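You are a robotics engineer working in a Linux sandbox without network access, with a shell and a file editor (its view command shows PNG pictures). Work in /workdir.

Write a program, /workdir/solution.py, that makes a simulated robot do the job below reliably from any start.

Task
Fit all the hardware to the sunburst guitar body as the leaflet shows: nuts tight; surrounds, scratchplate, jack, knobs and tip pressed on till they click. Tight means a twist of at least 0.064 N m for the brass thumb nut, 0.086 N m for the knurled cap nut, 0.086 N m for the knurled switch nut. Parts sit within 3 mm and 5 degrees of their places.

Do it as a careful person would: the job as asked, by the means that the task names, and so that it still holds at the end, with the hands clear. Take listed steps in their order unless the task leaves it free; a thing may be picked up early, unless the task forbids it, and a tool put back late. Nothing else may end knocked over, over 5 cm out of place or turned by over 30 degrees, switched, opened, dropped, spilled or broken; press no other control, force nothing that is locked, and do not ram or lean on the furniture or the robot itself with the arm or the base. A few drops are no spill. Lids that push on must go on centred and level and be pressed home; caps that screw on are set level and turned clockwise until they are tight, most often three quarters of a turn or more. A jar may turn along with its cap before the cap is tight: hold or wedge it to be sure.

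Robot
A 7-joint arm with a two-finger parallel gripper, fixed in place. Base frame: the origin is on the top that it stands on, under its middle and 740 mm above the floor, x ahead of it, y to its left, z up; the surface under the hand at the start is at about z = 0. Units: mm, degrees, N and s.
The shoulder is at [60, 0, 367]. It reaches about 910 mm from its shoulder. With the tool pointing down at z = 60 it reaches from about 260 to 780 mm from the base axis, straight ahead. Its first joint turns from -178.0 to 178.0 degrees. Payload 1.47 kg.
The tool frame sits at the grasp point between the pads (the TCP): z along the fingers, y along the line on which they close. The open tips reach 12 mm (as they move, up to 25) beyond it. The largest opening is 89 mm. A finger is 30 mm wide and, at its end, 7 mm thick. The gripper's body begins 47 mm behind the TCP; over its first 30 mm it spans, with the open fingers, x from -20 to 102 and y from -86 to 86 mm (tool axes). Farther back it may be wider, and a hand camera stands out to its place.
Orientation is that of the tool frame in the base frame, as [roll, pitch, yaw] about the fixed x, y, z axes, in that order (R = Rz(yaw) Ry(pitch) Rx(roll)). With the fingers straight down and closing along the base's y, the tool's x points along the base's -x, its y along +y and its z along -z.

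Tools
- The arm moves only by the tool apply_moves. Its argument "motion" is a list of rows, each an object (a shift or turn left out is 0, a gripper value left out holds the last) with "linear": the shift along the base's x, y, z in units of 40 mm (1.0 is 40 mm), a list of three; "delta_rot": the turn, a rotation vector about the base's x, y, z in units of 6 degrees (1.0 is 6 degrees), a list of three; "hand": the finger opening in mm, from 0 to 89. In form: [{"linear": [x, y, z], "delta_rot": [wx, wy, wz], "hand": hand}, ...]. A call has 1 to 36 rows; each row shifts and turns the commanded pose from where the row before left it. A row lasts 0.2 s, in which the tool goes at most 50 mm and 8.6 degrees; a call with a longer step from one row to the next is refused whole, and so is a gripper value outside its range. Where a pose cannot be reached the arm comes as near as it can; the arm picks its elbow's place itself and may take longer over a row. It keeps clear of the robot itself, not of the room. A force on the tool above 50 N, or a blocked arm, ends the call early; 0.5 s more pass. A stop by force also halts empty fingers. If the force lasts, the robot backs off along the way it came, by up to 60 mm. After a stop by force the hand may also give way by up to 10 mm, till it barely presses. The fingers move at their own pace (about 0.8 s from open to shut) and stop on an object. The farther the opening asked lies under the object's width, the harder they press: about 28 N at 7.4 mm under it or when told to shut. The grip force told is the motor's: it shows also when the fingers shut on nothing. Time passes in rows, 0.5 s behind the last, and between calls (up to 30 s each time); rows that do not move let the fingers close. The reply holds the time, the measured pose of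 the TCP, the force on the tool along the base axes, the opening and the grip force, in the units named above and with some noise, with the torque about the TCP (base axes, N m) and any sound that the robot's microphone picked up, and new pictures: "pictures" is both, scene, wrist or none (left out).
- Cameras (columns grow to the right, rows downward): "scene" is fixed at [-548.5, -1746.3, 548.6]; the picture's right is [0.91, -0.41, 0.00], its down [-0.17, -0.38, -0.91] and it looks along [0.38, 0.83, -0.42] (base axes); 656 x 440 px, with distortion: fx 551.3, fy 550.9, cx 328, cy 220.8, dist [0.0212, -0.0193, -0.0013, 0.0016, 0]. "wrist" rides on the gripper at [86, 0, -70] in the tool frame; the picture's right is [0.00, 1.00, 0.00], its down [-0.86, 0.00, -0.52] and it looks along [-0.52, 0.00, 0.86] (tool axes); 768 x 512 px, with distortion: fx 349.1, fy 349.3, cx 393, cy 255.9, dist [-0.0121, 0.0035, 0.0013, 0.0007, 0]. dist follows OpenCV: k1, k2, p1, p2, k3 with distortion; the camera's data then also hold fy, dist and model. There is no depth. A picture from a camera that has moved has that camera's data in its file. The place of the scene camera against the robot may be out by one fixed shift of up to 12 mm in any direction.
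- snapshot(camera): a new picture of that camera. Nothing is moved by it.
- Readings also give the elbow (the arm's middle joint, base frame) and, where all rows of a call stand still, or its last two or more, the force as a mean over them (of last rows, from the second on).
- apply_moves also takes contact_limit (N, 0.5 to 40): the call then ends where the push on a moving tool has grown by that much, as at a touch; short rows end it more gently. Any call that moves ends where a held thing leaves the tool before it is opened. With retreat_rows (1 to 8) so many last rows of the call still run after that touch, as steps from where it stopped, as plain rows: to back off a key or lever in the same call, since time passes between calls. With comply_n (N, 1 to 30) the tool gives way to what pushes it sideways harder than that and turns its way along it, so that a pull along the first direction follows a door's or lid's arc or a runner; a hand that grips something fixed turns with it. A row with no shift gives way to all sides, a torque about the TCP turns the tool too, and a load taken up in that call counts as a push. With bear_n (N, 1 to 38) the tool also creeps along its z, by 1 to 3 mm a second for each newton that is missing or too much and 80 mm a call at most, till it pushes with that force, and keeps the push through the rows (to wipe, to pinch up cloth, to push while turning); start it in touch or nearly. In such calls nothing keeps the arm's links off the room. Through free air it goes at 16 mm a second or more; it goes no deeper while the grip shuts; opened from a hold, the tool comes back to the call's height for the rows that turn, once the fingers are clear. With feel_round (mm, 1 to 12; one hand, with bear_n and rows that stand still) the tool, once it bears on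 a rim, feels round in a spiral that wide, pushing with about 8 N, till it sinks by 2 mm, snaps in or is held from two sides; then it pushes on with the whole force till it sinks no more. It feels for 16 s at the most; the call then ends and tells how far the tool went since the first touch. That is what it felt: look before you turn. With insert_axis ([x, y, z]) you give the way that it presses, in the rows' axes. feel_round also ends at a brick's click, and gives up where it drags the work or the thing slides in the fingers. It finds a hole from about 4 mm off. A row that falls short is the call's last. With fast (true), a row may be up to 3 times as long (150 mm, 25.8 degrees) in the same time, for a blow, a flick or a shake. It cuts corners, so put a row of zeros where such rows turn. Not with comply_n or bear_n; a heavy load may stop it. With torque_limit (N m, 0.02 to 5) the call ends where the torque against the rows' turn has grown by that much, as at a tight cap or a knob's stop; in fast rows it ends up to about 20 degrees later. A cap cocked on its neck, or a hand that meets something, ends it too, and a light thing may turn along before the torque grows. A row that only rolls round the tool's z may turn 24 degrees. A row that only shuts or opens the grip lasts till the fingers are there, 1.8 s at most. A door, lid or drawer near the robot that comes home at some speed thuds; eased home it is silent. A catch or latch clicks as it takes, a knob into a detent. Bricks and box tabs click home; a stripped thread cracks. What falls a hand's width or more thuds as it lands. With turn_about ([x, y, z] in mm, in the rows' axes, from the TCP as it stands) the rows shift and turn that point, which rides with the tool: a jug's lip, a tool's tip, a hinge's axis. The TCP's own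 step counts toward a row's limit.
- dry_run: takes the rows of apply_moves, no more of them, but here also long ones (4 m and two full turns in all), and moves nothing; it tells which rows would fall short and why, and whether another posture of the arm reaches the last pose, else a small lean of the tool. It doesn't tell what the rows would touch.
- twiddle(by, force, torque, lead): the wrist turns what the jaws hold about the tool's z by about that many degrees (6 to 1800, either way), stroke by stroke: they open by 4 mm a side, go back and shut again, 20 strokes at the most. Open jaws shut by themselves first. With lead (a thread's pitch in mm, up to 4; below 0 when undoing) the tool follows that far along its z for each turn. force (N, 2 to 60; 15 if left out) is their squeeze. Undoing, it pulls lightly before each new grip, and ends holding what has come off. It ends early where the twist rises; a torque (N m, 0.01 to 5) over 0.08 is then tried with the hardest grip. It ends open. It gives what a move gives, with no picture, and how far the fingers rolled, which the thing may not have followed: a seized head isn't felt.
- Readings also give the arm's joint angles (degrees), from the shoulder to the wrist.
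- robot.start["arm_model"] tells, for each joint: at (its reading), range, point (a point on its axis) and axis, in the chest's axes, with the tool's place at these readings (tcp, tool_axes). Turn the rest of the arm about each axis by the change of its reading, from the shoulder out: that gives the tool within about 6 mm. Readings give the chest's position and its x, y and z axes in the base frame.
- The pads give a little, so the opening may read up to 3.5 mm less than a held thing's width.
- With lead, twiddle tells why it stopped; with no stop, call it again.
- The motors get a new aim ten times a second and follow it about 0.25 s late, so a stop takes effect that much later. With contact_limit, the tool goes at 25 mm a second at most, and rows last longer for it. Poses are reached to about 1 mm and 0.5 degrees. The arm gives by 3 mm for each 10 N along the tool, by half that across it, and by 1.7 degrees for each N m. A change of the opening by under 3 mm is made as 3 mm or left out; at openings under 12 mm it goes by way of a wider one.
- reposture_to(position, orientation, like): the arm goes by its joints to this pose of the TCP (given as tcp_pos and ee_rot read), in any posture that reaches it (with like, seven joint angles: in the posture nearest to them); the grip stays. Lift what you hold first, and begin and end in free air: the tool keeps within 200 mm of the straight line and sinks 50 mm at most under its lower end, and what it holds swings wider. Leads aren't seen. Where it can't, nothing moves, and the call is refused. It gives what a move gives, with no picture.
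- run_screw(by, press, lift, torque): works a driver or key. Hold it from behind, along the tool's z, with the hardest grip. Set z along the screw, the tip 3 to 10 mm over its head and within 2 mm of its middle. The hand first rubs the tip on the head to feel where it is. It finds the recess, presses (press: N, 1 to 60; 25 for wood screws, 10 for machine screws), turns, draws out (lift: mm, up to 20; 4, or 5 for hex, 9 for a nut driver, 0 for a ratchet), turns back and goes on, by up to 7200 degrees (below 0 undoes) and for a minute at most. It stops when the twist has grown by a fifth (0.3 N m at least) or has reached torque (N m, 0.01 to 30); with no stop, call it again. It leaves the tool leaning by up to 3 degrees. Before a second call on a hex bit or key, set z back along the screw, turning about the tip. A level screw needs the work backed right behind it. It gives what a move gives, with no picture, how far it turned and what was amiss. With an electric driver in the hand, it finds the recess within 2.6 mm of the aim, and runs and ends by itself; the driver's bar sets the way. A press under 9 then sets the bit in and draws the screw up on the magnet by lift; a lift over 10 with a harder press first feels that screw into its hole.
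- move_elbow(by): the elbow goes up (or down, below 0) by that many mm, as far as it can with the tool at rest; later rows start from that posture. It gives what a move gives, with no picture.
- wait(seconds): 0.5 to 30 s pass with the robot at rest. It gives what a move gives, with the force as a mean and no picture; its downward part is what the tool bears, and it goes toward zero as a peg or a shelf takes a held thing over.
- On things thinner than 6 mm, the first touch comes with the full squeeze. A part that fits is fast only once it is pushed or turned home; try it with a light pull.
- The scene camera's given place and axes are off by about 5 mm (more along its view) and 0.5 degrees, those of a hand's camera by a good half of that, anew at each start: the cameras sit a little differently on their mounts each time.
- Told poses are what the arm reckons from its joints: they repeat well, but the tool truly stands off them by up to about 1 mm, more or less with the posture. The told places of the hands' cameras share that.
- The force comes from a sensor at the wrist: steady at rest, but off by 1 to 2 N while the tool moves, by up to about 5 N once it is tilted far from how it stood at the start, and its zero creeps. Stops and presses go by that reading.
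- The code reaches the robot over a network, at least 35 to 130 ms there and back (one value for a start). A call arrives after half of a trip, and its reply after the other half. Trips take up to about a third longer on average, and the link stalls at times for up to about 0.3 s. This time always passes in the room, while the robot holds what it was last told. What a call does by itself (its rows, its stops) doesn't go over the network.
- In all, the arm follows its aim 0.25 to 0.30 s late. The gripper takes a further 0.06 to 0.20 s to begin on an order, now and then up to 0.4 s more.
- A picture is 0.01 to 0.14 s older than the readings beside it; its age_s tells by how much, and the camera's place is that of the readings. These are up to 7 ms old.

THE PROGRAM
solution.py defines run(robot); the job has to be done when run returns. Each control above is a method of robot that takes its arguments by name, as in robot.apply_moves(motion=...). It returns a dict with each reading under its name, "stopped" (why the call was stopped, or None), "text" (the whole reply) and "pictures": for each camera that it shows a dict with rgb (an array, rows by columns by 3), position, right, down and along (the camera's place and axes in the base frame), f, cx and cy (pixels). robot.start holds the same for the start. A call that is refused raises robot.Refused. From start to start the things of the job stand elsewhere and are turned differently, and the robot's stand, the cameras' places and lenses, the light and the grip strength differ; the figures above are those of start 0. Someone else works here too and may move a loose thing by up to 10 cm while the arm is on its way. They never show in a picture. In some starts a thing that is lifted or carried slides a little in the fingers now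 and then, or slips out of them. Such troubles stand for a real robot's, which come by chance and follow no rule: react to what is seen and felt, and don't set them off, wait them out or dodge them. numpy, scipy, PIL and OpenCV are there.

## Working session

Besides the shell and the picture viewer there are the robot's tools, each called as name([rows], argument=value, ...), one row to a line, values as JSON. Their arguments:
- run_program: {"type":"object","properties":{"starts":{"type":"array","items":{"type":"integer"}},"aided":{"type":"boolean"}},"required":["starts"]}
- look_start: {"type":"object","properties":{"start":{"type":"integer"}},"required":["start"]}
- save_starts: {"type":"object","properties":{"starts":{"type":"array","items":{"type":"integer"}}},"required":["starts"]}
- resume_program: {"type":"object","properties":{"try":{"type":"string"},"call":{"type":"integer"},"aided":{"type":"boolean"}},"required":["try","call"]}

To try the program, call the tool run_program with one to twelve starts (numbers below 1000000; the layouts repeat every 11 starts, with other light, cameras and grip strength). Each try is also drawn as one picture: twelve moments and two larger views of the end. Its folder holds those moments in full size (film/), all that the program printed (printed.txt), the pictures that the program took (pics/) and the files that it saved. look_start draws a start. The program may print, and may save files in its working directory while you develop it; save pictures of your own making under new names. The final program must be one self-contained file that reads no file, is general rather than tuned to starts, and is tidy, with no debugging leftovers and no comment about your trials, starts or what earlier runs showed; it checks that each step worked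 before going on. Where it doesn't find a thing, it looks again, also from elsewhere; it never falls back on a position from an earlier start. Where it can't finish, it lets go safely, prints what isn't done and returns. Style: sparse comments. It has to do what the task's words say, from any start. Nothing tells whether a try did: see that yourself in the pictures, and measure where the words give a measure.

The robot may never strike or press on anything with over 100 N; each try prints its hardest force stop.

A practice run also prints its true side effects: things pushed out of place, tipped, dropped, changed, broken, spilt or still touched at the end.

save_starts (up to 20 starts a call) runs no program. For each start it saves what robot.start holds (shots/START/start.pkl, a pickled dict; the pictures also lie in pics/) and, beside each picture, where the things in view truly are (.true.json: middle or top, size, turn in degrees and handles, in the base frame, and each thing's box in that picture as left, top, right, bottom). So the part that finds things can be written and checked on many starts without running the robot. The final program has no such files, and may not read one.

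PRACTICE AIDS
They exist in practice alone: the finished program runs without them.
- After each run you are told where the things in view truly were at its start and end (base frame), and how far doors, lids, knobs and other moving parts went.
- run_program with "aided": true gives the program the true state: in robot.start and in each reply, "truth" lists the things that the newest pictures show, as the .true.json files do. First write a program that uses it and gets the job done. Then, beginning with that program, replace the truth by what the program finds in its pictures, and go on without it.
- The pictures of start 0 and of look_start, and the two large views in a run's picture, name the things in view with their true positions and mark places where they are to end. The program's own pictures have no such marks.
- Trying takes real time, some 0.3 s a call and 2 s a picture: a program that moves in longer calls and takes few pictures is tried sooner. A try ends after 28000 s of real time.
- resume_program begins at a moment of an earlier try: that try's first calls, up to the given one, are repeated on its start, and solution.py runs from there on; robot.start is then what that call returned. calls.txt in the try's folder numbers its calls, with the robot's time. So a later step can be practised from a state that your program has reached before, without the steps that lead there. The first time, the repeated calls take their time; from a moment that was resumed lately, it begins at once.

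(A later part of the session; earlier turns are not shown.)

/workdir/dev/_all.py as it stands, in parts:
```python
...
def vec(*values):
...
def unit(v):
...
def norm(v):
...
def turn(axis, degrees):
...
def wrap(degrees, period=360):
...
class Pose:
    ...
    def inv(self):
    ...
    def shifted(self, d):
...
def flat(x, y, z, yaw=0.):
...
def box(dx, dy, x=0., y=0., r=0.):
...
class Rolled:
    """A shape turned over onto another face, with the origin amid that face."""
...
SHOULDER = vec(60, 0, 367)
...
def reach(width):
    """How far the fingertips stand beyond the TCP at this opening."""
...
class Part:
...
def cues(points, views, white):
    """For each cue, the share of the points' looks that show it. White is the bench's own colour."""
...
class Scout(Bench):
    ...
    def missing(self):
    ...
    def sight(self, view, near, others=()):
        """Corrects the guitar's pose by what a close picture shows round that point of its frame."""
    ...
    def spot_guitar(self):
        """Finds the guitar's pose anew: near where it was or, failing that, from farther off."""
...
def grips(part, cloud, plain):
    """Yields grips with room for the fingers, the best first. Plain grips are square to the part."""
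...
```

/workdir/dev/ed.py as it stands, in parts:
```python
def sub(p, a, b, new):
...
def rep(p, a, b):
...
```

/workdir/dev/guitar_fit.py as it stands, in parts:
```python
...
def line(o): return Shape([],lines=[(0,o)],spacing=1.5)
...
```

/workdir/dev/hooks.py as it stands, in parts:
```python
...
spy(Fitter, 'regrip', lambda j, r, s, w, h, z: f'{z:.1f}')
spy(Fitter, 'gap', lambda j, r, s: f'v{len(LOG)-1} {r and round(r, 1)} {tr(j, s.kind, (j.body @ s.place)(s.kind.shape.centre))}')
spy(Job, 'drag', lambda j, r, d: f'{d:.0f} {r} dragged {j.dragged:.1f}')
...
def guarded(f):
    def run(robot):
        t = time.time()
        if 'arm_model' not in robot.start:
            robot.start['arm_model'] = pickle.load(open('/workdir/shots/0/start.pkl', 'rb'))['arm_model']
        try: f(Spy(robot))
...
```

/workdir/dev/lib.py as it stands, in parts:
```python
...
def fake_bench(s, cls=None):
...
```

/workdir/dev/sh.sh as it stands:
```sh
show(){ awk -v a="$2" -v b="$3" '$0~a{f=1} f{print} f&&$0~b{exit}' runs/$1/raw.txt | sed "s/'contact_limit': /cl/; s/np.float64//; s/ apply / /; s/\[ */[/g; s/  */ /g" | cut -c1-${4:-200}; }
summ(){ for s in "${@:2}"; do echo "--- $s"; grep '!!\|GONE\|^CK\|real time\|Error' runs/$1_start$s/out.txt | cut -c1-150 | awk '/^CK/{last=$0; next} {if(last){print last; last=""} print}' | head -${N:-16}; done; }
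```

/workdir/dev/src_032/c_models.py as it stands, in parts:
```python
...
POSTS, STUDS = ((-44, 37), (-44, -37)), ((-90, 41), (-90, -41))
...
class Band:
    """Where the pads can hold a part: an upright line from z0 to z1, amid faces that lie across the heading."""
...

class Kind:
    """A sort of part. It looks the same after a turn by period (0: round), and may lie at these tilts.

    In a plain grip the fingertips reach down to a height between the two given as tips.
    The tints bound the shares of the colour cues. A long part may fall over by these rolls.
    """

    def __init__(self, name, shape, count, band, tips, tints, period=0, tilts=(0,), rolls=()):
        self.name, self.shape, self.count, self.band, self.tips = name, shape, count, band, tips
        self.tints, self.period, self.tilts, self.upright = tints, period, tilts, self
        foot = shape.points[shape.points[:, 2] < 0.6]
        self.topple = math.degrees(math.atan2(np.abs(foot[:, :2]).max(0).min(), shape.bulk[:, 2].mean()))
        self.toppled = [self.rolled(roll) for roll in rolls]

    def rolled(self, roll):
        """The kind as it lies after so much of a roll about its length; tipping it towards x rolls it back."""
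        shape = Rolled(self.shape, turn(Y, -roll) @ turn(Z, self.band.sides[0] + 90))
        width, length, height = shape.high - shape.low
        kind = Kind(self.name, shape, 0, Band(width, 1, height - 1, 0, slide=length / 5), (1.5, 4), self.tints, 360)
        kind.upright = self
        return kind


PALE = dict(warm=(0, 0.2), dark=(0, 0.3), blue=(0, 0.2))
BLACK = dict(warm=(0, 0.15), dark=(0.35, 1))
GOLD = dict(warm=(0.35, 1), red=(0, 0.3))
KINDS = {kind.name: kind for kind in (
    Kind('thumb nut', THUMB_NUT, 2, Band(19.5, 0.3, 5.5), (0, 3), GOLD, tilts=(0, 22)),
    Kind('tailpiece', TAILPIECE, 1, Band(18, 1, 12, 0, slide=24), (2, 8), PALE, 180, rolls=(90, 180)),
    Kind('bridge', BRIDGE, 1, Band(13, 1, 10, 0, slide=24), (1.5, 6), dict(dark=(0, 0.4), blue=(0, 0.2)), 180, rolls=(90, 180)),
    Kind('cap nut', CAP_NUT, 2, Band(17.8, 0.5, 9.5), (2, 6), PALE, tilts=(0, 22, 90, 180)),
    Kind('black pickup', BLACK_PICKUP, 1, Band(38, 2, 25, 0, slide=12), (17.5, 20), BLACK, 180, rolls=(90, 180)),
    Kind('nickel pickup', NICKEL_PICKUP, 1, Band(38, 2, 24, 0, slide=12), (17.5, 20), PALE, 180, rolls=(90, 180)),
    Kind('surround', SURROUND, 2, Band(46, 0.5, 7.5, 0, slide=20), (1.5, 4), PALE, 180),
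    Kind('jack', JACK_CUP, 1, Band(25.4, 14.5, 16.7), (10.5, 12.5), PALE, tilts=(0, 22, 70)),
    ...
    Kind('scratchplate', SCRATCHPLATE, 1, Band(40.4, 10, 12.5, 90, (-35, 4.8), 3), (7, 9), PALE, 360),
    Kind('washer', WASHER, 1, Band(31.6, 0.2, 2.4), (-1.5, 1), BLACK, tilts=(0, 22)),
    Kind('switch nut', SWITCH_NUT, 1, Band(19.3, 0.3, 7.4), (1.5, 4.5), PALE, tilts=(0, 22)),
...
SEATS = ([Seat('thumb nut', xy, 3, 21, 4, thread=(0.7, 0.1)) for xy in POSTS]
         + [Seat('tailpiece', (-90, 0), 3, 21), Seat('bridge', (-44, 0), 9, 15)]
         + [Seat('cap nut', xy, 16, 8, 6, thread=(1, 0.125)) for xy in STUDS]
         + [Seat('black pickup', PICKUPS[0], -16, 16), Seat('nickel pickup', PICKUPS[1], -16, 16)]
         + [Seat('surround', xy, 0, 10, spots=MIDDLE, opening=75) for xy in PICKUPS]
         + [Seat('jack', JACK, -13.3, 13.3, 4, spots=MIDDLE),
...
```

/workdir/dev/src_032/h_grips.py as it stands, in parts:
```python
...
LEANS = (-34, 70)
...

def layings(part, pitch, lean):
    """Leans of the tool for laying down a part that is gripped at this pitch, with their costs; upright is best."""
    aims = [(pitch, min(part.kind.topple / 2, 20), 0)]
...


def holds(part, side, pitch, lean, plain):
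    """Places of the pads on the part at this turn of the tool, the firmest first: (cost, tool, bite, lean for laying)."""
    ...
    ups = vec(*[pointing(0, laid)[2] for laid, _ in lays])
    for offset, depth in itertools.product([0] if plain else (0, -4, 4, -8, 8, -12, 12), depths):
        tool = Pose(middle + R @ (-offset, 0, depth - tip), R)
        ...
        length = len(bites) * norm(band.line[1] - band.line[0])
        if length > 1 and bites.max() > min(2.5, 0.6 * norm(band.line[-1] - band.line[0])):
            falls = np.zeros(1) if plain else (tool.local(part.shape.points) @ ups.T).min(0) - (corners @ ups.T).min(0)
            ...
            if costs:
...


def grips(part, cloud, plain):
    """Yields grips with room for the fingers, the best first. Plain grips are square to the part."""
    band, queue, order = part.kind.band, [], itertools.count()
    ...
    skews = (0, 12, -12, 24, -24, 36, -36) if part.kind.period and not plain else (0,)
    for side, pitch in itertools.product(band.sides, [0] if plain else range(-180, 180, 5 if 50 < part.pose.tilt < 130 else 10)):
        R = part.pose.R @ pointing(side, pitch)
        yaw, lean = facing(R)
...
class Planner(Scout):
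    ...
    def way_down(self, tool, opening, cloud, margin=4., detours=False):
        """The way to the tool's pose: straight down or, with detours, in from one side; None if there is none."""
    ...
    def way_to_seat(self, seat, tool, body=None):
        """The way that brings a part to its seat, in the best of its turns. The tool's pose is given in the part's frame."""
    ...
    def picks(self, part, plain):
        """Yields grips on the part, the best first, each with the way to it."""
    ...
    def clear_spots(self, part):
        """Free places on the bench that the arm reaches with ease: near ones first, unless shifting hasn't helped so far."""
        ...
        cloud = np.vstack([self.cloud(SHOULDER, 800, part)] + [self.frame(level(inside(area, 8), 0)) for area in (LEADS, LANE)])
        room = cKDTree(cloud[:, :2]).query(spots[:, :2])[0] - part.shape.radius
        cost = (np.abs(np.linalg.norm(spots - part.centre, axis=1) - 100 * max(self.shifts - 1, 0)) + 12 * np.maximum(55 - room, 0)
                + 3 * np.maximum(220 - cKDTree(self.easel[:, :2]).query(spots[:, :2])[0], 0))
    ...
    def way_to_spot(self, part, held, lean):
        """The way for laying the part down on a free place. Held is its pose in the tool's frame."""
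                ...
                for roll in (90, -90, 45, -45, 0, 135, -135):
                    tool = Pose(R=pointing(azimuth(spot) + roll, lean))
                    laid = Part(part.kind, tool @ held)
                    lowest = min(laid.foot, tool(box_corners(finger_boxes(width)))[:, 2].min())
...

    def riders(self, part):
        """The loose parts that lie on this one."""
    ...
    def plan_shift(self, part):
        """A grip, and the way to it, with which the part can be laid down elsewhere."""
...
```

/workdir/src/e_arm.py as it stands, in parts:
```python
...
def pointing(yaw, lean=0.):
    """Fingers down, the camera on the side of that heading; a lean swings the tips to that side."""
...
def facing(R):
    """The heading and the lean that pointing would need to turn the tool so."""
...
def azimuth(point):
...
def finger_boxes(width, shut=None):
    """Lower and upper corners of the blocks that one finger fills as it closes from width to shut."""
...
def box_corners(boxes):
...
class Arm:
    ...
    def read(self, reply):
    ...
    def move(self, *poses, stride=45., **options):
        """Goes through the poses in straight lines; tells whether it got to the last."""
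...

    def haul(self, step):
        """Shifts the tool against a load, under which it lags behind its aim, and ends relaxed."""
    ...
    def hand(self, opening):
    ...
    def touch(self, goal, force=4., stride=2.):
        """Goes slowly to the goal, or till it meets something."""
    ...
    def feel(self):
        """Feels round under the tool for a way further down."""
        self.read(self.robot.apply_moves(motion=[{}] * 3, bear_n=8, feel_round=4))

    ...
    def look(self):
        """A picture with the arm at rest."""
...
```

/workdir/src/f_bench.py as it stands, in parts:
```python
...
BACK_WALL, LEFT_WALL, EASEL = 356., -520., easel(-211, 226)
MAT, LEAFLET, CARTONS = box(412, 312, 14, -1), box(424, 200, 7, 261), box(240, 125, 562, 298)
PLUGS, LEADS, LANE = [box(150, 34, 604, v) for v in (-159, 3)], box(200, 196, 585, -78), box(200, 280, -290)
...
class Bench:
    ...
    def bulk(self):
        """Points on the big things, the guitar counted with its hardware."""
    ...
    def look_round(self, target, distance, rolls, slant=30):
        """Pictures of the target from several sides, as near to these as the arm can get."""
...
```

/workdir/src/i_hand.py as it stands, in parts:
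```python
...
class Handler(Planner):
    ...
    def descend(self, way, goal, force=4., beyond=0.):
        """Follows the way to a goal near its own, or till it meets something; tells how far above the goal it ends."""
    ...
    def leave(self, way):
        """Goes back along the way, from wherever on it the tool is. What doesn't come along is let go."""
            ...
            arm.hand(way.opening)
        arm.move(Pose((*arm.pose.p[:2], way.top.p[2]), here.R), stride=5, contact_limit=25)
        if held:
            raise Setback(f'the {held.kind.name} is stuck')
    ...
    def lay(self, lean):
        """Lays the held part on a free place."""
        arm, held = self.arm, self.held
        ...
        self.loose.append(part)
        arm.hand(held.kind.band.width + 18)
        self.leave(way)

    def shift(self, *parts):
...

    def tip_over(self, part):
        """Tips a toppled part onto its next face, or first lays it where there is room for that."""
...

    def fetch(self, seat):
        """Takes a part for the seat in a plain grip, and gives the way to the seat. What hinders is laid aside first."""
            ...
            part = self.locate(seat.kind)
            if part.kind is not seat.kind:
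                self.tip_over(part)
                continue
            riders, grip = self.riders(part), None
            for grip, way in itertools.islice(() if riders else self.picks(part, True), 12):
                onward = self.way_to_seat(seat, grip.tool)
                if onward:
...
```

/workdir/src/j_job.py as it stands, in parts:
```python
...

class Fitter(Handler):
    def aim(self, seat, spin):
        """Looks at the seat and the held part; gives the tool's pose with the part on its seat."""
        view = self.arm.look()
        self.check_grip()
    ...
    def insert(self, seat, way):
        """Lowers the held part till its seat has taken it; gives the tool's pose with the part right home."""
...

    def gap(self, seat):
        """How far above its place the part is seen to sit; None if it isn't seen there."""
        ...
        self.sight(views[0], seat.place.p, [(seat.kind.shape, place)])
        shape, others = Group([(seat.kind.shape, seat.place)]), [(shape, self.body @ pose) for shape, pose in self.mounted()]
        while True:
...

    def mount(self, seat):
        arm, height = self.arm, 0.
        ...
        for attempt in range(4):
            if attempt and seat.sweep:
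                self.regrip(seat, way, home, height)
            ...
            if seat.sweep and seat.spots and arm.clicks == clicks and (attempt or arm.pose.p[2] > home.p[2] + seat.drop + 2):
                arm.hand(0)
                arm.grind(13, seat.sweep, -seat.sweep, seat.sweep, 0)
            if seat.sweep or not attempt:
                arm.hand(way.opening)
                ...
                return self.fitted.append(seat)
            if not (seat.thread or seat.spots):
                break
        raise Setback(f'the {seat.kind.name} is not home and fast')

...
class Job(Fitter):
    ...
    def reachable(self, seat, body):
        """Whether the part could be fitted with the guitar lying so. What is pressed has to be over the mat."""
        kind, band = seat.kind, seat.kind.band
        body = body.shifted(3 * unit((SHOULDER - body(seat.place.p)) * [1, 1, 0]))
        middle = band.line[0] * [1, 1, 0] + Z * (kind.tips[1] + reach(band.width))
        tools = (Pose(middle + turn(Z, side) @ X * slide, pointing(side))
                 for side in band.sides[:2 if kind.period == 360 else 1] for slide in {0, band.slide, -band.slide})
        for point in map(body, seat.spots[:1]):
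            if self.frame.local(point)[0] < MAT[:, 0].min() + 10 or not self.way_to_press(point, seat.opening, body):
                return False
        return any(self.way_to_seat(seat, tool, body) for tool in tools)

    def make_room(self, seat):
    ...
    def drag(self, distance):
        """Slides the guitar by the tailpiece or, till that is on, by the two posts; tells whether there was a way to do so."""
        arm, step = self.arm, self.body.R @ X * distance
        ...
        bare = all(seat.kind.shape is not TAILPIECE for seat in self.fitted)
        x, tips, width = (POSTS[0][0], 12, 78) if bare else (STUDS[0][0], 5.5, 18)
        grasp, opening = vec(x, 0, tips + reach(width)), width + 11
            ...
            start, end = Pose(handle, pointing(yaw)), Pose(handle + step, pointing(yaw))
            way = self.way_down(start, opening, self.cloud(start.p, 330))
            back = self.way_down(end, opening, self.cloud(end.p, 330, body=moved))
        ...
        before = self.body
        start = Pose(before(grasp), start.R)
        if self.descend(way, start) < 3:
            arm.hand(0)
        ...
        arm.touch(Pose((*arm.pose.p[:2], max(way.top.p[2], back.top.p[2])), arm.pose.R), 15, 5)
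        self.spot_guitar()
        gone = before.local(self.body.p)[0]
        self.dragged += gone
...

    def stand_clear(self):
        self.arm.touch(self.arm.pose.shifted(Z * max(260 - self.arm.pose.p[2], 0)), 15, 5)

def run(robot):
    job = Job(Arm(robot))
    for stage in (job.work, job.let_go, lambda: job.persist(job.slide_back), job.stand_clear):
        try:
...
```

```bash
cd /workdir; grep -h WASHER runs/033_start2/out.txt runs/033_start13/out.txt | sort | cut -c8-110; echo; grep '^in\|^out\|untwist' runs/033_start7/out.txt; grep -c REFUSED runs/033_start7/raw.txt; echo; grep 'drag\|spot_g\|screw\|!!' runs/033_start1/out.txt
```

```text
(0, 0, 25) h-0.1 dz0.6 w 30.4 30.4 30.4 stalls 0 held s0.66 t1 z52 [true-est [-1.3 -1.6 -0. ] t0]
(0, 0, 25) h-0.1 dz0.8 w 30.4 30.4 30.4 stalls 0 held s0.67 t1 z52 [true-est [-0.8 -0.8 -0.3] t0]
(0, 0, 25) h-0.2 dz0.8 w 30.4 30.4 30.4 stalls 0 held s0.65 t1 z52 [true-est [-0.6 -1.2 -0.8] t0]
(0, 0, 25) h-0.3 dz0.6 w 30.7 30.4 30.4 stalls 0 held s0.66 t2 z53 [true-est [-0.   1.7 -0.3] t1]
(0, 0, 25) h-0.4 dz0.9 w 31.3 31.3 31.3 stalls 0 held s0.64 t2 z53 [true-est [ 0.4  1.8 -0.1] t0]
(0, 0, 25) h-0.6 dz0.8 w 30.4 30.4 30.4 stalls 0 held s0.66 t2 z52 [true-est [ 0.4  1.2 -0.7] t0]
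(0, 0, 29) h-0.1 dz0.7 w 30.4 30.4 30.4 stalls 0 held s0.65 t1 z53 [true-est [-0.3 -1.1 -0.5] t0]
(0, 0, 29) h-0.1 dz0.8 w 31.2 28.9 28.9 stalls 1 held s0.03 t1 z55 [true-est [  4.7  -0.5 -54.8] t0]
(0, 0, 29) h-0.2 dz1.1 w 30.4 30.4 30.4 stalls 0 held s0.64 t2 z53 [true-est [-0.5 -1.  -0.1] t1]
(0, 0, 29) h-0.5 dz0.6 w 30.4 30.4 30.4 stalls 0 held s0.65 t1 z52 [true-est [0.3 1.7 0.2] t0]
(0, 0, 29) h-0.5 dz0.6 w 30.7 30.7 30.7 stalls 0 held s0.67 t1 z53 [true-est [ 0.2  1.5 -0. ] t0]
(0, 0, 29) h-0.7 dz2.9 w 28.8 28.8 28.8 stalls 1 held s0.08 t1 z54 [true-est [ -7.8   4.8 -54.8] t0]
(0, 10, 29) h-0.3 dz0.8 w 30.4 30.4 30.4 stalls 0 held s0.66 t1 z52 [true-est [-1.2 -0.7 -0.1] t0]
(0, 10, 29) h-0.3 dz1.0 w 30.4 30.4 30.4 stalls 0 held s0.64 t1 z53 [true-est [-0.4 -1.  -0.5] t0]
(0, 10, 29) h-0.3 dz2.3 w 30.8 29.3 29.3 stalls 1 held s0.03 t0 z55 [true-est [-12.4   3.3 -55.1] t0]
(0, 10, 29) h-0.5 dz0.8 w 30.4 30.4 30.4 stalls 0 held s0.68 t1 z53 [true-est [ 0.6  1.1 -0.4] t0]
(0, 10, 29) h-0.5 dz0.8 w 30.7 30.7 30.7 stalls 0 held s0.65 t1 z52 [true-est [ 0.6  0.9 -0. ] t0]
(0, 10, 29) h-0.6 dz3.0 w 26.4 29.1 29.1 stalls 1 held s0.08 t1 z55 [true-est [  5.2   0.5 -55.2] t0]
(12, 0, 29) h-0.1 dz0.7 w 30.4 30.4 30.4 stalls 0 held s0.58 t2 z52 [true-est [-0.8 -1.4 -0. ] t0]
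(12, 0, 29) h-0.1 dz0.7 w 30.4 30.4 30.4 stalls 0 held s0.64 t1 z53 [true-est [-0.3 -1.3 -0.4] t0]
(12, 0, 29) h-0.2 dz0.8 w 30.4 30.4 30.4 stalls 0 held s0.65 t1 z53 [true-est [-1.  -0.3 -0.3] t0]
(12, 0, 29) h-0.5 dz0.9 w 30.7 30.7 30.7 stalls 0 held s0.66 t1 z53 [true-est [ 1.   0.6 -0.1] t0]
(12, 0, 29) h-0.6 dz0.8 w 30.4 30.4 30.4 stalls 0 held s0.61 t2 z53 [true-est [0.1 1.1 0. ] t0]
(12, 0, 29) h-0.7 dz0.8 w 30.4 30.4 30.4 stalls 0 held s0.60 t2 z53 [true-est [0.5 1.  0.5] t0]
(12, 8, 29) h-0.2 dz0.6 w 30.4 30.4 30.4 stalls 0 held s0.64 t2 z52 [true-est [-0.4 -1.  -0.4] t0]
(12, 8, 29) h-0.2 dz0.7 w 30.4 30.4 30.4 stalls 0 held s0.64 t1 z54 [true-est [-0.  -1.3 -0.4] t0]
(12, 8, 29) h-0.2 dz0.8 w 30.4 30.4 30.4 stalls 0 held s0.64 t1 z53 [true-est [-0.5 -1.4 -0.3] t0]
(12, 8, 29) h-0.5 dz0.6 w 30.7 30.7 30.7 stalls 0 held s0.64 t1 z52 [true-est [0.7 1.  0.3] t0]
(12, 8, 29) h-0.5 dz0.7 w 30.4 30.4 30.4 stalls 0 held s0.64 t0 z54 [true-est [ 0.4  1.4 -0.2] t0]
(12, 8, 29) h-0.6 dz0.8 w 30.4 30.4 30.4 stalls 0 held s0.67 t1 z54 [true-est [0.9 2.2 0. ] t0]
(22, 0, 29) h-0.1 dz0.6 w 30.4 30.4 30.4 stalls 0 held s0.70 t3 z52 [true-est [-0.5 -0.7 -0.5] t0]
(22, 0, 29) h-0.2 dz0.7 w 30.4 30.4 30.4 stalls 0 held s0.70 t3 z52 [true-est [-0.4 -0.9 -0.2] t0]
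(22, 0, 29) h-0.7 dz0.7 w 30.4 30.4 30.4 stalls 0 held s0.71 t2 z53 [true-est [1.5 1.9 0.2] t0]
(22, 0, 29) h-0.7 dz0.7 w 30.4 30.4 30.4 stalls 0 held s0.72 t2 z53 [true-est [ 1.4  1.  -0.4] t0]
(22, 0, 29) h-0.7 dz0.8 w 30.4 30.4 30.4 stalls 0 held s0.73 t3 z53 [true-est [ 1.5  1.8 -0. ] t0]
(22, 0, 29) h0.0 dz0.5 w 30.4 30.4 30.4 stalls 0 held s0.70 t3 z52 [true-est [ 0.5 -0.1 -0.1] t0]

in True [ 13.7  50.5  33.3 155.6 105.8 -63.3  34.7]
out True [-53.4   9.7 -15.1 156.4 -49.5  33.  -27.1]
in True [ 13.9  50.4  33.4 155.9 105.5 -63.3  35.2]
out True [-56.7   9.5 -11.7 156.3 -49.8  33.4 -27. ]
0

  spot_guitar [-31.5  -2.5  45. ] 0.1
  !! drag t227 v42: the guitar did not slide
  spot_guitar [-31.5  -2.5  45. ] 0.1
  !! lay t267 v48: the part has left the fingers
  spot_guitar [-31.5  -2.5  45. ] 0.1
  spot_guitar [-59.7  -4.1  45. ] 0.2
  !! drag t359 v61: the guitar did not slide
  spot_guitar [-59.7  -4.1  45. ] 0.1
  screw True off [-0.5 -0.8  0.4]
  spot_guitar [-18.6  -4.4  45. ] 0.2
  !! drag t680 v77: the guitar did not slide
  spot_guitar [-18.6  -4.5  45. ] 0.2
```

```bash
cd /workdir && for s in 0 11 8; do echo "--- $s"; grep -v '^  aim\|spot_guitar\|^==' runs/033_start$s/out.txt | cut -c1-125 | sed 's/  */ /g; s/true-est //; s/ miss .*//' | head -30; done
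```

```text
--- 0
 take_stock 20 missing []
CK n=0 t=126.1 call=76 real=270 cpu=48
 inspect v37 black pickup [-260.1 -140.6 12.9] t0 s0.55 [[ 0.5 -0.6 0.1] t0]
 take black pickup lean 0>0 roll -59 bite 7.5 w38.0
 !! mount t194 v38: INJECTED drop
 look_about v44 [-224.1 -251.4 0. ] missing []
 inspect v47 black pickup [-214.4 -199. 12.9] t0 s0.51 [[-0.1 -1. 0.1] t0]
 take black pickup lean 0>0 roll -72 bite 7.5 w38.0
 insert off [-0.5 1.2 1.2] F[ 0.1 0.4 -0.4] clicks 0
 gap v51 0.1 [[ 0.3 -1. 0.1] t0]
CK n=1 t=275.8 call=134 real=399 cpu=64
 inspect v54 nickel pickup [-314.4 -44. 12.7] t0 s0.46 [[ 0.7 -1.3 0.3] t0]
 take nickel pickup lean 0>0 roll -72 bite 6.5 w38.0
 !! mount t313 v55: INJECTED drop
 look_about v61 [-335.1 -247.9 0. ] missing []
 inspect v64 nickel pickup ROLL1 [-271.2 -255.8 12.7] t0 s0.39 
 tip_over nickel pickup [18.6 34.6 25.4]
 inspect v67 nickel pickup ROLL1 [-271.1 -256.9 12.7] t0 s0.42 [[-1.3 -0.3 0.3] t180]
 tip_over nickel pickup [18.6 34.6 25.4]
 inspect v70 nickel pickup ROLL1 [-272.6 -257.2 12.7] t0 s0.41 [[-0.7 -1. 0.3] t180]
 tip_over nickel pickup [18.6 34.6 25.4]
 inspect v73 nickel pickup ROLL1 [-273.6 -258.4 12.7] t0 s0.43 
 tip_over nickel pickup [18.6 34.6 25.4]
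 inspect v76 nickel pickup ROLL1 [-274.7 -259.3 12.7] t0 s0.41 
 tip_over nickel pickup [18.6 34.6 25.4]
 inspect v79 nickel pickup ROLL1 [-275.6 -259.7 12.7] t0 s0.41 [[-0.8 -0.5 0.3] t180]
 tip_over nickel pickup [18.6 34.6 25.4]
 inspect v82 nickel pickup ROLL1 [-276.6 -260.7 12.7] t0 s0.44 
 tip_over nickel pickup [18.6 34.6 25.4]
 !! mount t571 v82: the nickel pickup does not lie right
--- 11
 take_stock 20 missing []
CK n=0 t=124.8 call=75 real=260 cpu=46
 inspect v37 bridge [ 367.6 -297.9 5.2] t0 s0.57 [[-3.4 -1.6 1.8] t0]
 take bridge lean 0>0 roll -55 bite 8.5 w12.7
 !! mount t192 v38: INJECTED drop
 look_about v44 [ 389.1 -289.3 0. ] missing []
 inspect v47 bridge ROLL0 [ 431.6 -289.4 6.3] t0 s0.41 [[-2.4 0.1 0.7] t90]
 tip_over bridge [ 5.2 44.8 12.6]
 inspect v50 bridge ROLL0 [ 427.1 -288.1 6.3] t0 s0.42 [[-2. -0.2 0.7] t90]
 tip_over bridge [ 5.2 44.8 12.6]
 inspect v53 bridge ROLL0 [ 421. -287.4 6.3] t0 s0.47 [[-1.9 0.1 0.7] t90]
 tip_over bridge [ 5.2 44.8 12.6]
 inspect v56 bridge ROLL0 [ 427. -288.5 6.3] t0 s0.45 [[-2.8 -0.8 0.7] t90]
 tip_over bridge [ 5.2 44.8 12.6]
 inspect v59 bridge ROLL0 [ 421.7 -287.6 6.3] t0 s0.49 [[-2.5 0.2 0.7] t90]
 tip_over bridge [ 5.2 44.8 12.6]
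 inspect v62 bridge ROLL1 [ 431.2 -286.4 6.9] t16 s0.48 [[-4. -1.9 0.1] t90]
 !! tip_over t366 v62: the fingers have no room at the bridge
 inspect v67 bridge ROLL0 [ 428.9 -289.6 7.3] t9 s0.48 [[-1.7 1.3 -0.3] t90]
 !! take t404 v68: the fingers missed the bridge
 inspect v73 bridge ROLL0 [ 430.7 -288.4 6.3] t0 s0.52 [[-2.5 -0.9 0.7] t90]
 tip_over bridge [ 5.2 44.8 12.6]
 inspect v76 bridge ROLL0 [ 439.1 -290. 6.3] t0 s0.46 [[-2.9 -0.2 0.7] t90]
 tip_over bridge [ 5.2 44.8 12.6]
 inspect v79 bridge ROLL0 [ 435.8 -289.9 6.3] t0 s0.49 [[-2.6 0.6 0.7] t90]
 tip_over bridge [ 5.2 44.8 12.6]
 inspect v82 bridge ROLL0 [ 442.7 -291.5 6.3] t0 s0.44 [[-2.6 0.3 0.7] t90]
 tip_over bridge [ 5.2 44.8 12.6]
 inspect v85 bridge ROLL0 [ 435.3 -289.6 6.3] t0 s0.49 [[-2.2 0.3 0.7] t90]
 tip_over bridge [ 5.2 44.8 12.6]
--- 8
 take_stock 20 missing []
CK n=0 t=130.4 call=81 real=275 cpu=50
 inspect v36 tailpiece [282.7 28.5 6.5] t0 s0.53 [[1.7 1.4 0.5] t0]
 take tailpiece lean 0>0 roll 20 bite 7.8 w18.0
 lay [ 450.4 -270.1 6.4] t0
 inspect v40 tailpiece [ 448.8 -268.2 6.5] t0 s0.57 [[ 1.9 -0. 0.5] t0]
 take tailpiece lean 0>0 roll 90 bite 10.0 w18.0
 !! mount t231 v41: INJECTED drop
 look_about v47 [ 432.4 -290.3 0. ] missing ['tailpiece']
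 take_stock 20 missing []
 inspect v76 tailpiece ROLL0 [-51.6 160.3 14.6] t18 s0.50 [[ 280.3 -450.8 -7.6] t0]
 !! tip_over t408 v76: the fingers have no room at the tailpiece
 inspect v81 tailpiece GONE
 look_about v85 [-51.6 160.3 14.6] missing []
 inspect v88 tailpiece [-147.2 156.2 1.8] t0 s0.30 [[ 375.8 -446.8 5.2] t0]
 !! mount t516 v88: the fingers have no room at the tailpiece
 inspect v93 tailpiece ROLL0 [-139. 160.5 17.5] t13 s0.55 [[ 367.7 -451. -10.5] t0]
 !! take t619 v94: the fingers missed the tailpiece
 inspect v99 tailpiece [-113.1 157.4 8.8] t8 s0.31 [[ 341.8 -447.9 -1.8] t0]
 !! mount t644 v99: the fingers have no room at the tailpiece
 inspect v104 tailpiece ROLL0 [-132.7 163.3 26. ] t0 s0.42 [[ 361.2 -453.9 -19. ] t0]
 !! tip_over t701 v104: the fingers have no room at the tailpiece
 inspect v109 tailpiece ROLL0 [-119. 159.8 19. ] t0 s0.42 [[ 347.6 -450.3 -12. ] t0]
 !! tip_over t754 v109: the fingers have no room at the tailpiece
real time 1184
```

```bash
cd /workdir
. dev/sh.sh; grep -n -B2 -A1 'left the tool\|no longer\|slipped\|leaves' runs/033_start1/raw.txt runs/032_start29/raw.txt runs/032_start23/raw.txt runs/031_start7/raw.txt | grep -v '^--' | cut -d/ -f2- | sed 's/raw.txt//; s/  */ /g' | cut -c1-270 | head -24; echo; show 033_start1 '^1[0-9][0-9] .* 1  0.0  -> .* w 7[0-9]' 'did not slide' 230 | head -7
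```

```text
033_start1/-90-87 t180 apply 5 [ 0.1 0.4 -9. ] {'contact_limit': 4.0} -> [-43.9 -0. 27.4] [180. 0.1 90.4] F [ 0.2 -0.1 -0.1] Mz 0.01 w 88.8 [ 34 7 1 167 -2 6 -53]
033_start1/-91-88 t182 apply 1 0.0 -> [-43.8 -0.5 27.4] [-179.9 0.2 90.4] F [-0.7 -1.8 1.2] Mz -0.05 w 77.5 [ 34 7 1 167 -2 6 -53]
033_start1/:92:89 t185 apply 16 [ 0.1 80. 0. ] {'contact_limit': 36} -> [-103.2 -0.1 28.3] [-179.9 0.4 90. ] F [ 0.5 -0.1 -0.2] Mz 0.0 w 27.5 stopped in row 13: the held thing left the tool [ 42 11 2 159 -3 10 -43]
033_start1/-93-90 t187 apply 1 89.0 -> [-102.7 -0.5 28.2] [-180. 0.3 89.7] F [ 0.1 0.1 -0.2] Mz 0.0 w 88.3 [ 42 11 2 160 -3 10 -43]
033_start1/-131-123 t266 apply 11 [ 0. 0. 54.4] {'contact_limit': 8} -> [-292.7 -6.5 50.6] [179.9 0.1 85.1] F [ 0.4 -0.2 -1.5] Mz 0.01 w 38.1 [ 62 27 2 123 -2 29 -19]
033_start1/-132-## take black pickup lean 0>0 roll 21 bite 7.5 w38.1 miss [0.2 0. 0.4]
033_start1/:133:124 t267 repos 0 -> [-321.5 -52.5 51.7] [-179.9 -0.1 105.6] F [-2.8 1. 0. ] Mz 0.02 w 0.0 stopped: the held thing left the tool [ 68 28 2 121 -2 30 -34]
033_start1/-134-## !! lay t267 v48: the part has left the fingers
033_start1/-156-143 t312 apply 5 [ 0.3 -0.4 -9.5] {'contact_limit': 4.0} -> [-44. 0.4 27.4] [179.5 0. 90.1] F [ 0. -0.2 -0.1] Mz 0.01 w 88.8 [ 41 9 0 164 -2 7 -47]
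033_start1/-157-144 t314 apply 1 0.0 -> [-43.6 -0.7 27.2] [179.8 0.1 90.3] F [-2.8 -0.9 -0.2] Mz 0.05 w 77.5 [ 40 9 0 164 -2 7 -48]
033_start1/:158:145 t317 apply 12 [-0.1 58. 0. ] {'contact_limit': 36} -> [-101.5 0.5 27.4] [179.5 0. 90.1] F [ 0.1 -0.2 -0.3] Mz 0.01 w 0.0 stopped in row 12: the held thing left the tool [ 47 13 1 156 -3 11 -39]
033_start1/-159-146 t319 apply 1 89.0 -> [-99.5 -0.2 26.7] [179.5 0.2 90.3] F [ 0.4 -3.2 -1.4] Mz 0.14 w 88.3 [ 47 13 1 156 -4 11 -39]
033_start1/-251-226 t627 apply 1 0.0 -> [-44.5 -0.5 27.4] [179.9 -0.1 90. ] F [ 0.1 -1. -0.5] Mz 0.03 w 77.5 [ 43 11 2 160 -2 9 -43]
033_start1/-252-227 t630 apply 13 [ 0.1 -60.1 0. ] {'contact_limit': 36} -> [11.9 -0.3 26. ] [179.8 -0.2 90.6] F [-1.4 7.1 -0.9] Mz 0.2 w 77.5 [ 35 7 2 167 -2 5 -52]
033_start1/:253:228 t632 apply 1 [ 0. -3.7 0. ] {'contact_limit': 36} -> [18. -2.1 28.1] [-178.9 -0.2 90.1] F [-0.5 -0.7 -1.2] Mz 0.02 w 3.2 stopped in row 1: the held thing left the tool [ 31 6 5 168 3 7 -57]
033_start1/-254-229 t633 apply 1 89.0 -> [18.5 -0.2 28.4] [179.9 -0.1 90. ] F [-0.1 -0.5 -0.5] Mz 0.02 w 88.8 [ 34 6 2 168 -2 6 -53]
032_start29/-480-## take black pickup lean 0>0 roll 75 bite 7.5 w38.0 miss [ 0.4 0. -0.4]
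032_start29/-481-416 t1423 repos 0 -> [-238.9 -334.5 121.8] [179.9 0. 158.2] F [-0.4 0.9 -1.3] Mz -0.02 w 38.0 [ 92 5 7 141 -1 34 -59]
032_start29/:482:417 t1424 repos 0 -> [-219.4 -219.2 115.4] [179.8 0.4 121.3] F [ 8.7 -1.4 -1.6] Mz -0.05 w 0.0 heard: thud ; stopped: the held thing left the tool; the commanded pose is now the measured one [ 82 3 1 145 -1 32 -38]
032_start29/-483-## !! insert t1424 v91: the part has left the fingers
032_start29/-926-## take gold knob lean 0>0 roll 4 bite 10.0 w24.4 miss [-0.5 0. 0.4]
032_start29/-927-772 t2333 repos 0 -> [505.7 25.9 109.6] [179.6 0.2 -29.7] F [-0.5 1.5 0.2] Mz 0.0 w 24.4 [-37 6 -6 142 0 32 -14]
032_start29/:928:773 t2335 repos 0 -> [283.1 119.7 100.4] [179.3 0.2 -19.1] F [-1.3 3.6 0.8] Mz -0.01 w 0.0 heard: thud ; stopped: the held thing left the tool; the commanded pose is now the measured one [ -5 6 -3 144 -1 30 12]
032_start29/-929-## !! insert t2335 v171: the part has left the fingers

144 t314 1 0.0 -> [-43.6 -0.7 27.2] [179.8 0.1 90.3] F [-2.8 -0.9 -0.2] Mz 0.05 w 77.5 [40 9 0 164 -2 7 -48]
145 t317 12 [-0.1 58. 0. ] {cl36} -> [-101.5 0.5 27.4] [179.5 0. 90.1] F [0.1 -0.2 -0.3] Mz 0.01 w 0.0 stopped in row 12: the held thing left the tool [47 13 1 156 -3 11 -39]
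146 t319 1 89.0 -> [-99.5 -0.2 26.7] [179.5 0.2 90.3] F [0.4 -3.2 -1.4] Mz 0.14 w 88.3 [47 13 1 156 -4 11 -39]
147 t322 12 [0. 0. 56.3] {cl15} -> [-45.9 0.8 83.7] [179.5 0. 90.1] F [0.2 -0.3 -0.5] Mz 0.0 w 88.8 [46 0 3 157 -1 23 -41]
148 t323 1 89.0 -> [-45.8 0.9 83.5] [179.5 0. 90.1] F [0.2 -0.2 -0.4] Mz 0.0 w 88.8 [46 0 3 157 -1 23 -41]
149 t326 repos 0 -> [-20.4 18.1 159. ] [-180. -11.2 0.5] F [0.3 -0.4 -0.6] Mz 0.02 w 88.8 [45 -20 1 162 -15 31 58]
150 t326 1 {'pictures': 'wrist'} -> [-20.5 18.1 159. ] [-179.9 -11.2 0.4] F [0.3 -0.3 -0.4] Mz 0.02 w 88.8 [45 -20 1 162 -15 31 58]
```

```bash
cd /workdir && cat > /tmp/e5.py <<'E'
exec(open('/workdir/dev/ed.py').read())
# kinds
sub('c_models.py','class Kind:','PALE = dict(','''class Kind:
    """A sort of part. It looks the same after a turn by period (0: round), and may lie at these tilts.

    In a plain grip the fingertips reach down to a height between the two given as tips; pinch is the tool's lean
    and the part's offset on the pads. The tints bound the shares of the colour cues. A long part may fall over by these rolls.
    """

    def __init__(self, name, shape, count, band, tips, tints, period=0, tilts=(0,), rolls=(), pinch=(0, 0)):
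        self.name, self.shape, self.count, self.band, self.tips, self.pinch = name, shape, count, band, tips, pinch
        self.tints, self.period, self.tilts, self.upright, self.righting = tints, period, tilts, self, None
        foot = shape.points[shape.points[:, 2] < 0.6]
        self.topple = math.degrees(math.atan2(np.abs(foot[:, :2]).max(0).min(), shape.bulk[:, 2].mean()))
        self.toppled = [self.rolled(roll) for roll in rolls]

    def rolled(self, roll):
        """The kind as it lies after so much of a roll about its length, which a turn about y undoes."""
        shape = Rolled(self.shape, turn(Y, -roll) @ turn(Z, self.band.sides[0] + 90))
        width, length, height = shape.high - shape.low
        if length < 80:
            band, righting = Band(length, 1, height - 1, 90), BY_THE_ENDS
        elif roll == 180:
            band, righting = Band(width, 1, height - 1, 0, slide=6), END_OVER_END
        else:
            band, righting = Band(width, height - 5.5, height - 0.5, 0, slide=length / 5), SIDEWAYS
        kind = Kind(self.name, shape, 0, band, self.tips, self.tints, 360)
        kind.upright, kind.righting = self, righting
        return kind


BY_THE_ENDS, END_OVER_END, SIDEWAYS = 1, 2, 3
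''')
rep('c_models.py',"Band(31.6, 0.2, 2.4), (-1.5, 1), BLACK, tilts=(0, 22))","Band(31.6, 0.2, 2.8), (-1.1, 1.2), BLACK, tilts=(0, 22), pinch=(12, -12.5))")
rep('c_models.py',"slide=20), (1.5, 4), PALE, 180),","slide=20), (1.5, 4), PALE, 180, rolls=(180,)),")
rep('f_bench.py',"box(424, 200, 7, 261)","box(440, 212, 7, 255)")
# grips
sub('h_grips.py','def layings(','def holds(','''def layings(part, side, pitch, lean):
    """Leans of the tool for laying down a part that is gripped at this turn of the tool, with their costs; upright is best."""
    aims, most = [(pitch, min(part.kind.topple / 2, 20), 0)], LEANS[1]
    if part.kind.righting == BY_THE_ENDS:
        aims = [(pitch + (90 if side else -90), 12, 0)]
    elif part.kind.righting == END_OVER_END:
        aims, most = [(pitch + 111, 6, 0)], 80
    elif part.pose.tilt > 135:
        aims += [(wrap(pitch + quarter), 12, 12) for quarter in (90, -90)]
    options = [(np.clip(aim + off * slack, LEANS[0], most), aim, slack, cost) for aim, slack, cost in aims for off in (0, 0.6, -0.6)]
    return [(laid, cost + 5 * abs(aim - laid) / slack + abs(laid) / 30) for laid, aim, slack, cost in options
            if abs(aim - laid) <= slack] + [(lean, 25)]


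''')
rep('h_grips.py',"layings(part, pitch, lean)\n","layings(part, side, pitch, lean)\n")
rep('h_grips.py',"itertools.product([0] if plain else (0, -4, 4, -8, 8, -12, 12), depths)","itertools.product(kind.pinch[1:] if plain else (0, -4, 4, -8, 8, -12, 12), depths)")
rep('h_grips.py',"min(2.5, 0.6 * norm(band.line[-1]","min(2.5, 0.55 * norm(band.line[-1]")
rep('h_grips.py',"""    for side, pitch in itertools.product(band.sides, [0] if plain else range(-180, 180, 5 if 50 < part.pose.tilt < 130 else 10)):
""","""    pitches = part.kind.pinch[:1] if plain else range(-180, 180, 5 if 50 < part.pose.tilt < 130 else 10)
    for side, pitch in itertools.product(band.sides, pitches):
""")
rep('h_grips.py',"Plain grips are square to the part.","Plain grips are those for fitting it.")
rep('h_grips.py',"[0] - part.shape.radius\n","[0] - part.shape.radius * (1.7 if part.kind.righting == END_OVER_END else 1)\n")
sub('h_grips.py',"""                    tool = Pose(R=pointing(azimuth(spot) + roll, lean))
""","""    def riders(""","""                    R = pointing(azimuth(spot) + roll, lean)
                    tool = Pose(R=turn(R @ held.R @ Y, 53 * (part.kind.righting == SIDEWAYS)) @ R)
                    laid = Part(part.kind, tool @ held)
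                    lowest = min(laid.foot, tool(box_corners(finger_boxes(width)))[:, 2].min())
                    tool = tool.shifted(spot - laid.centre * [1, 1, 0] - Z * lowest)
                    way = self.way_down(tool, *(width + 6, cloud, 0) if part.kind.righting == SIDEWAYS else (width + 18, cloud, 6))
                    if way:
                        return way
        return None

""")
# hand
rep('i_hand.py',"""        arm.hand(0)
        if not width - 5 < arm.width < width + 2.5:
""","""        arm.hand(width - 8)
        if not width - 5 < arm.width < width + 3.5:
""")
rep('i_hand.py',"""        arm.move(Pose((*arm.pose.p[:2], way.top.p[2]), here.R), stride=5, contact_limit=25)
""","""        arm.lift(way.top.p[2], 25)
""")
rep('e_arm.py',"""    def haul(self""",'''    def lift(self, z, force=15.):
        """Goes straight up to that height, or till it meets something."""
        self.touch(self.pose.shifted(Z * max(z - self.pose.p[2], 0)), force, 5)

    def haul(self''')
rep('i_hand.py',"""        arm.hand(held.kind.band.width + 18)
        self.leave(way)
""","""        if held.kind.righting == SIDEWAYS:
            arm.touch(arm.pose.shifted(Z * 2.5))
        arm.hand(way.opening)
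        if held.kind.righting == SIDEWAYS:
            arm.touch(arm.pose.shifted(unit(part.pose.R @ X * [1, 1, 0]) * 24), 8)
        elif lean > LEANS[1]:
            arm.touch(arm.pose.shifted(-35 * arm.pose.axis), 8, 5)
        arm.lift(way.top.p[2])
""")
rep('i_hand.py','"""Lays the held part on a free place."""','"""Lays the held part on a free place. One that is set on its edge there falls over as the fingers draw back."""')
sub('i_hand.py',"    def tip_over(","    def fetch(","")
sub('i_hand.py',"            if part.kind is not seat.kind:","                onward =","""            riders, grip = self.riders(part), None
            for grip, way in itertools.islice(() if riders or part.kind.righting else self.picks(part, True), 12):
""")
rep('e_arm.py',"bear_n=8, feel_round=4)","bear_n=8, feel_round=4, insert_axis=[0, 0, -1])")
# mount
sub('j_job.py',"    def mount(self, seat):","            if attempt and seat.sweep:",'''    def way_to_bare_seat(self, seat, body):
        """The way to the seat with any plain grip."""
        kind, band = seat.kind, seat.kind.band
        middle = band.line[0] * [1, 1, 0] + Z * (kind.tips[1] + reach(band.width))
        tools = (Pose(middle + turn(Z, side) @ X * slide, pointing(side))
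                 for side in band.sides[:2 if kind.period == 360 else 1] for slide in dict.fromkeys((0, band.slide, -band.slide)))
        return next(filter(None, (self.way_to_seat(seat, tool, body) for tool in tools)), None)

    def rediscover(self, seat):
        """After a setback the part may sit on its seat already. Gives its height there and the way to it, or None."""
        tried, self.tried = self.tried, None
        near = [part for part in self.loose if part.kind is seat.kind and norm((part.centre - self.body(seat.place.p))[:2]) < 8]
        if tried is seat and (near or seat.kind in self.missing()):
            self.arm.hand(89)
            way = self.way_to_bare_seat(seat, self.body)
            height = self.gap(seat, self.look_round(self.body(seat.place.p), 165, (-60, 0, 60), 40))
            if way and height is not None and (height < 2.5 or seat.thread or seat.spots):
                self.loose = [part for part in self.loose if part not in near]
                return height, way
        return None

    def mount(self, seat):
        arm, found = self.arm, self.rediscover(seat)
        if found:
            height, way = found
            home, attempts = way.goal.shifted(-Z * seat.drop), range(1, 5)
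        else:
            height, way, attempts = 0., self.fetch(seat), range(4)
            self.tried, self.clicks = seat, arm.clicks
            home = self.insert(seat, way)
        self.held, self.lost, clicks = None, self.body(seat.place.p), self.clicks
        for attempt in attempts:
''')
rep('j_job.py',"""            if not (seat.thread or seat.spots):
                break
""","""            if attempt == 4 and seat.clicks and height < 1.5:
                print(f'The {seat.kind.name} is seen to be home, but no click was heard.')
                self.lost = None
                return self.fitted.append(seat)
            if not (seat.thread or seat.spots):
                break
""")
rep('j_job.py',"""class Fitter(Handler):
""","""class Fitter(Handler):
    tried, clicks = None, 0

""")
sub('j_job.py',"    def gap(self, seat):","        shape, others = Group",'''    def gap(self, seat, views=None):
        """How far above its place the part is seen to sit; None if it isn't seen there."""
        place, views = self.body @ seat.place, views or [self.arm.look()]
        self.sight(views[0], seat.place.p, [(seat.kind.shape, place)])
''')
sub('j_job.py',"""        kind, band = seat.kind, seat.kind.band
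        body = body.shifted(3""","        for point in map(body","""        body = body.shifted(3 * unit((SHOULDER - body(seat.place.p)) * [1, 1, 0]))
""")
rep('j_job.py',"        return any(self.way_to_seat(seat, tool, body) for tool in tools)\n","        return bool(self.way_to_bare_seat(seat, body))\n")
# drag
rep('j_job.py',"by the tailpiece or, till that is on, by the two posts","by the tailpiece or, till that is on, by a cavity")
sub('j_job.py',"""        x, tips, width = (POSTS""","            way = self.way_down(start","""        grasp, opening, lean, play = (vec(0, 0, -8), 20, 18, 2.5) if bare else (vec(-90, 0, 5.5), 30, 0, 0)
        handle, moved, ahead = self.body(grasp), self.body.shifted(step), unit(step)
        for yaw in sorted(self.body.yaw + vec(90, -90), key=lambda yaw: abs(wrap(yaw - azimuth(handle)))):
            R = pointing(yaw, -lean if abs(wrap(yaw - azimuth(handle))) < 90 else lean)
            start = Pose(handle - R @ Z * reach(18), R)
            end = start.shifted(step)
""")
sub('j_job.py',"""        start = Pose(before(grasp), start.R)
""","""        self.spot_guitar()
        gone""","""        start = start.shifted(before(grasp) - handle)
        if self.descend(way, start) < 3:
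            if bare:
                arm.haul(step + ahead * play)
                arm.move(arm.pose.shifted(-ahead * play))
            else:
                arm.hand(0)
                if 14 < arm.width < 21:
                    arm.haul(step)
                arm.hand(opening)
        self.body = before.shifted(ahead * ((arm.pose.p - start.p) @ ahead))
        arm.lift(max(way.top.p[2], back.top.p[2]))
""")
sub('j_job.py',"""
    def stand_clear(self):""","""

def run(robot)""","")
rep('j_job.py',"job.stand_clear):","lambda: job.arm.lift(260)):")
E
python3 /tmp/e5.py && sed -i '/tip_over/d' dev/hooks.py && sed -i "s/spy(Fitter, 'gap', lambda j, r, s:/spy(Fitter, 'gap', lambda j, r, s, *a:/" dev/hooks.py && echo "spy(Fitter, 'rediscover', lambda j, r, s: r and f'{r[0]:.1f}')" >> dev/hooks.py
cat > /tmp/t4.py <<'E'
exec(open('/workdir/dev/lib.py').read())
b=fake_bench(0,Job); base=list(b.loose)
for K in KINDS.values():
  for k in K.toppled:
    for yaw in (20,110):
      b.loose=list(base); p=Part(k,b.frame@flat(-150,-260,0,yaw) if 0 else Pose(b.frame([330,-260,0])+[0,0,0],turn(Z,yaw))); 
      p.pose.p[:]=b.clear_spots(p)[0]; b.loose.append(p); t=time.time(); r=b.plan_shift(p)
      if not r: print(K.name,k.righting,'NONE'); continue
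      g,w=r; w2=b.way_to_spot(p,g.tool.inv(),g.lean); laid=w2.goal@g.tool.inv()
      print(K.name,k.righting,f'lean {facing(w.goal.R)[1]:.0f}>{g.lean:.0f} bite {g.bite:.1f} up {laid.R@k.shape.pose.R@Z} foot {Part(k,laid).foot:.1f} tcp {w2.goal.p[2]:.0f} q {w2.joints.round()} {time.time()-t:.0f}s')
b.loose=base; p=[p for p in base if p.kind.name=='washer'][0]
for pose in (p.pose,flat(*b.clear_spots(p)[0]),b.frame@flat(295+25,-48,10)):
    p.pose=pose; r=next(b.picks(p,True),None); print(r and (r[0].tool.p,r[0].bite,facing(r[1].goal.R),bool(b.way_to_seat(SEATS[13],r[0].tool))))
E
OMP_NUM_THREADS=1 python3 /tmp/t4.py
```

```text
Still running in the background as job /tmp/bash_jobs.1000/59c3f8ed27a3 (pid 16871).
```

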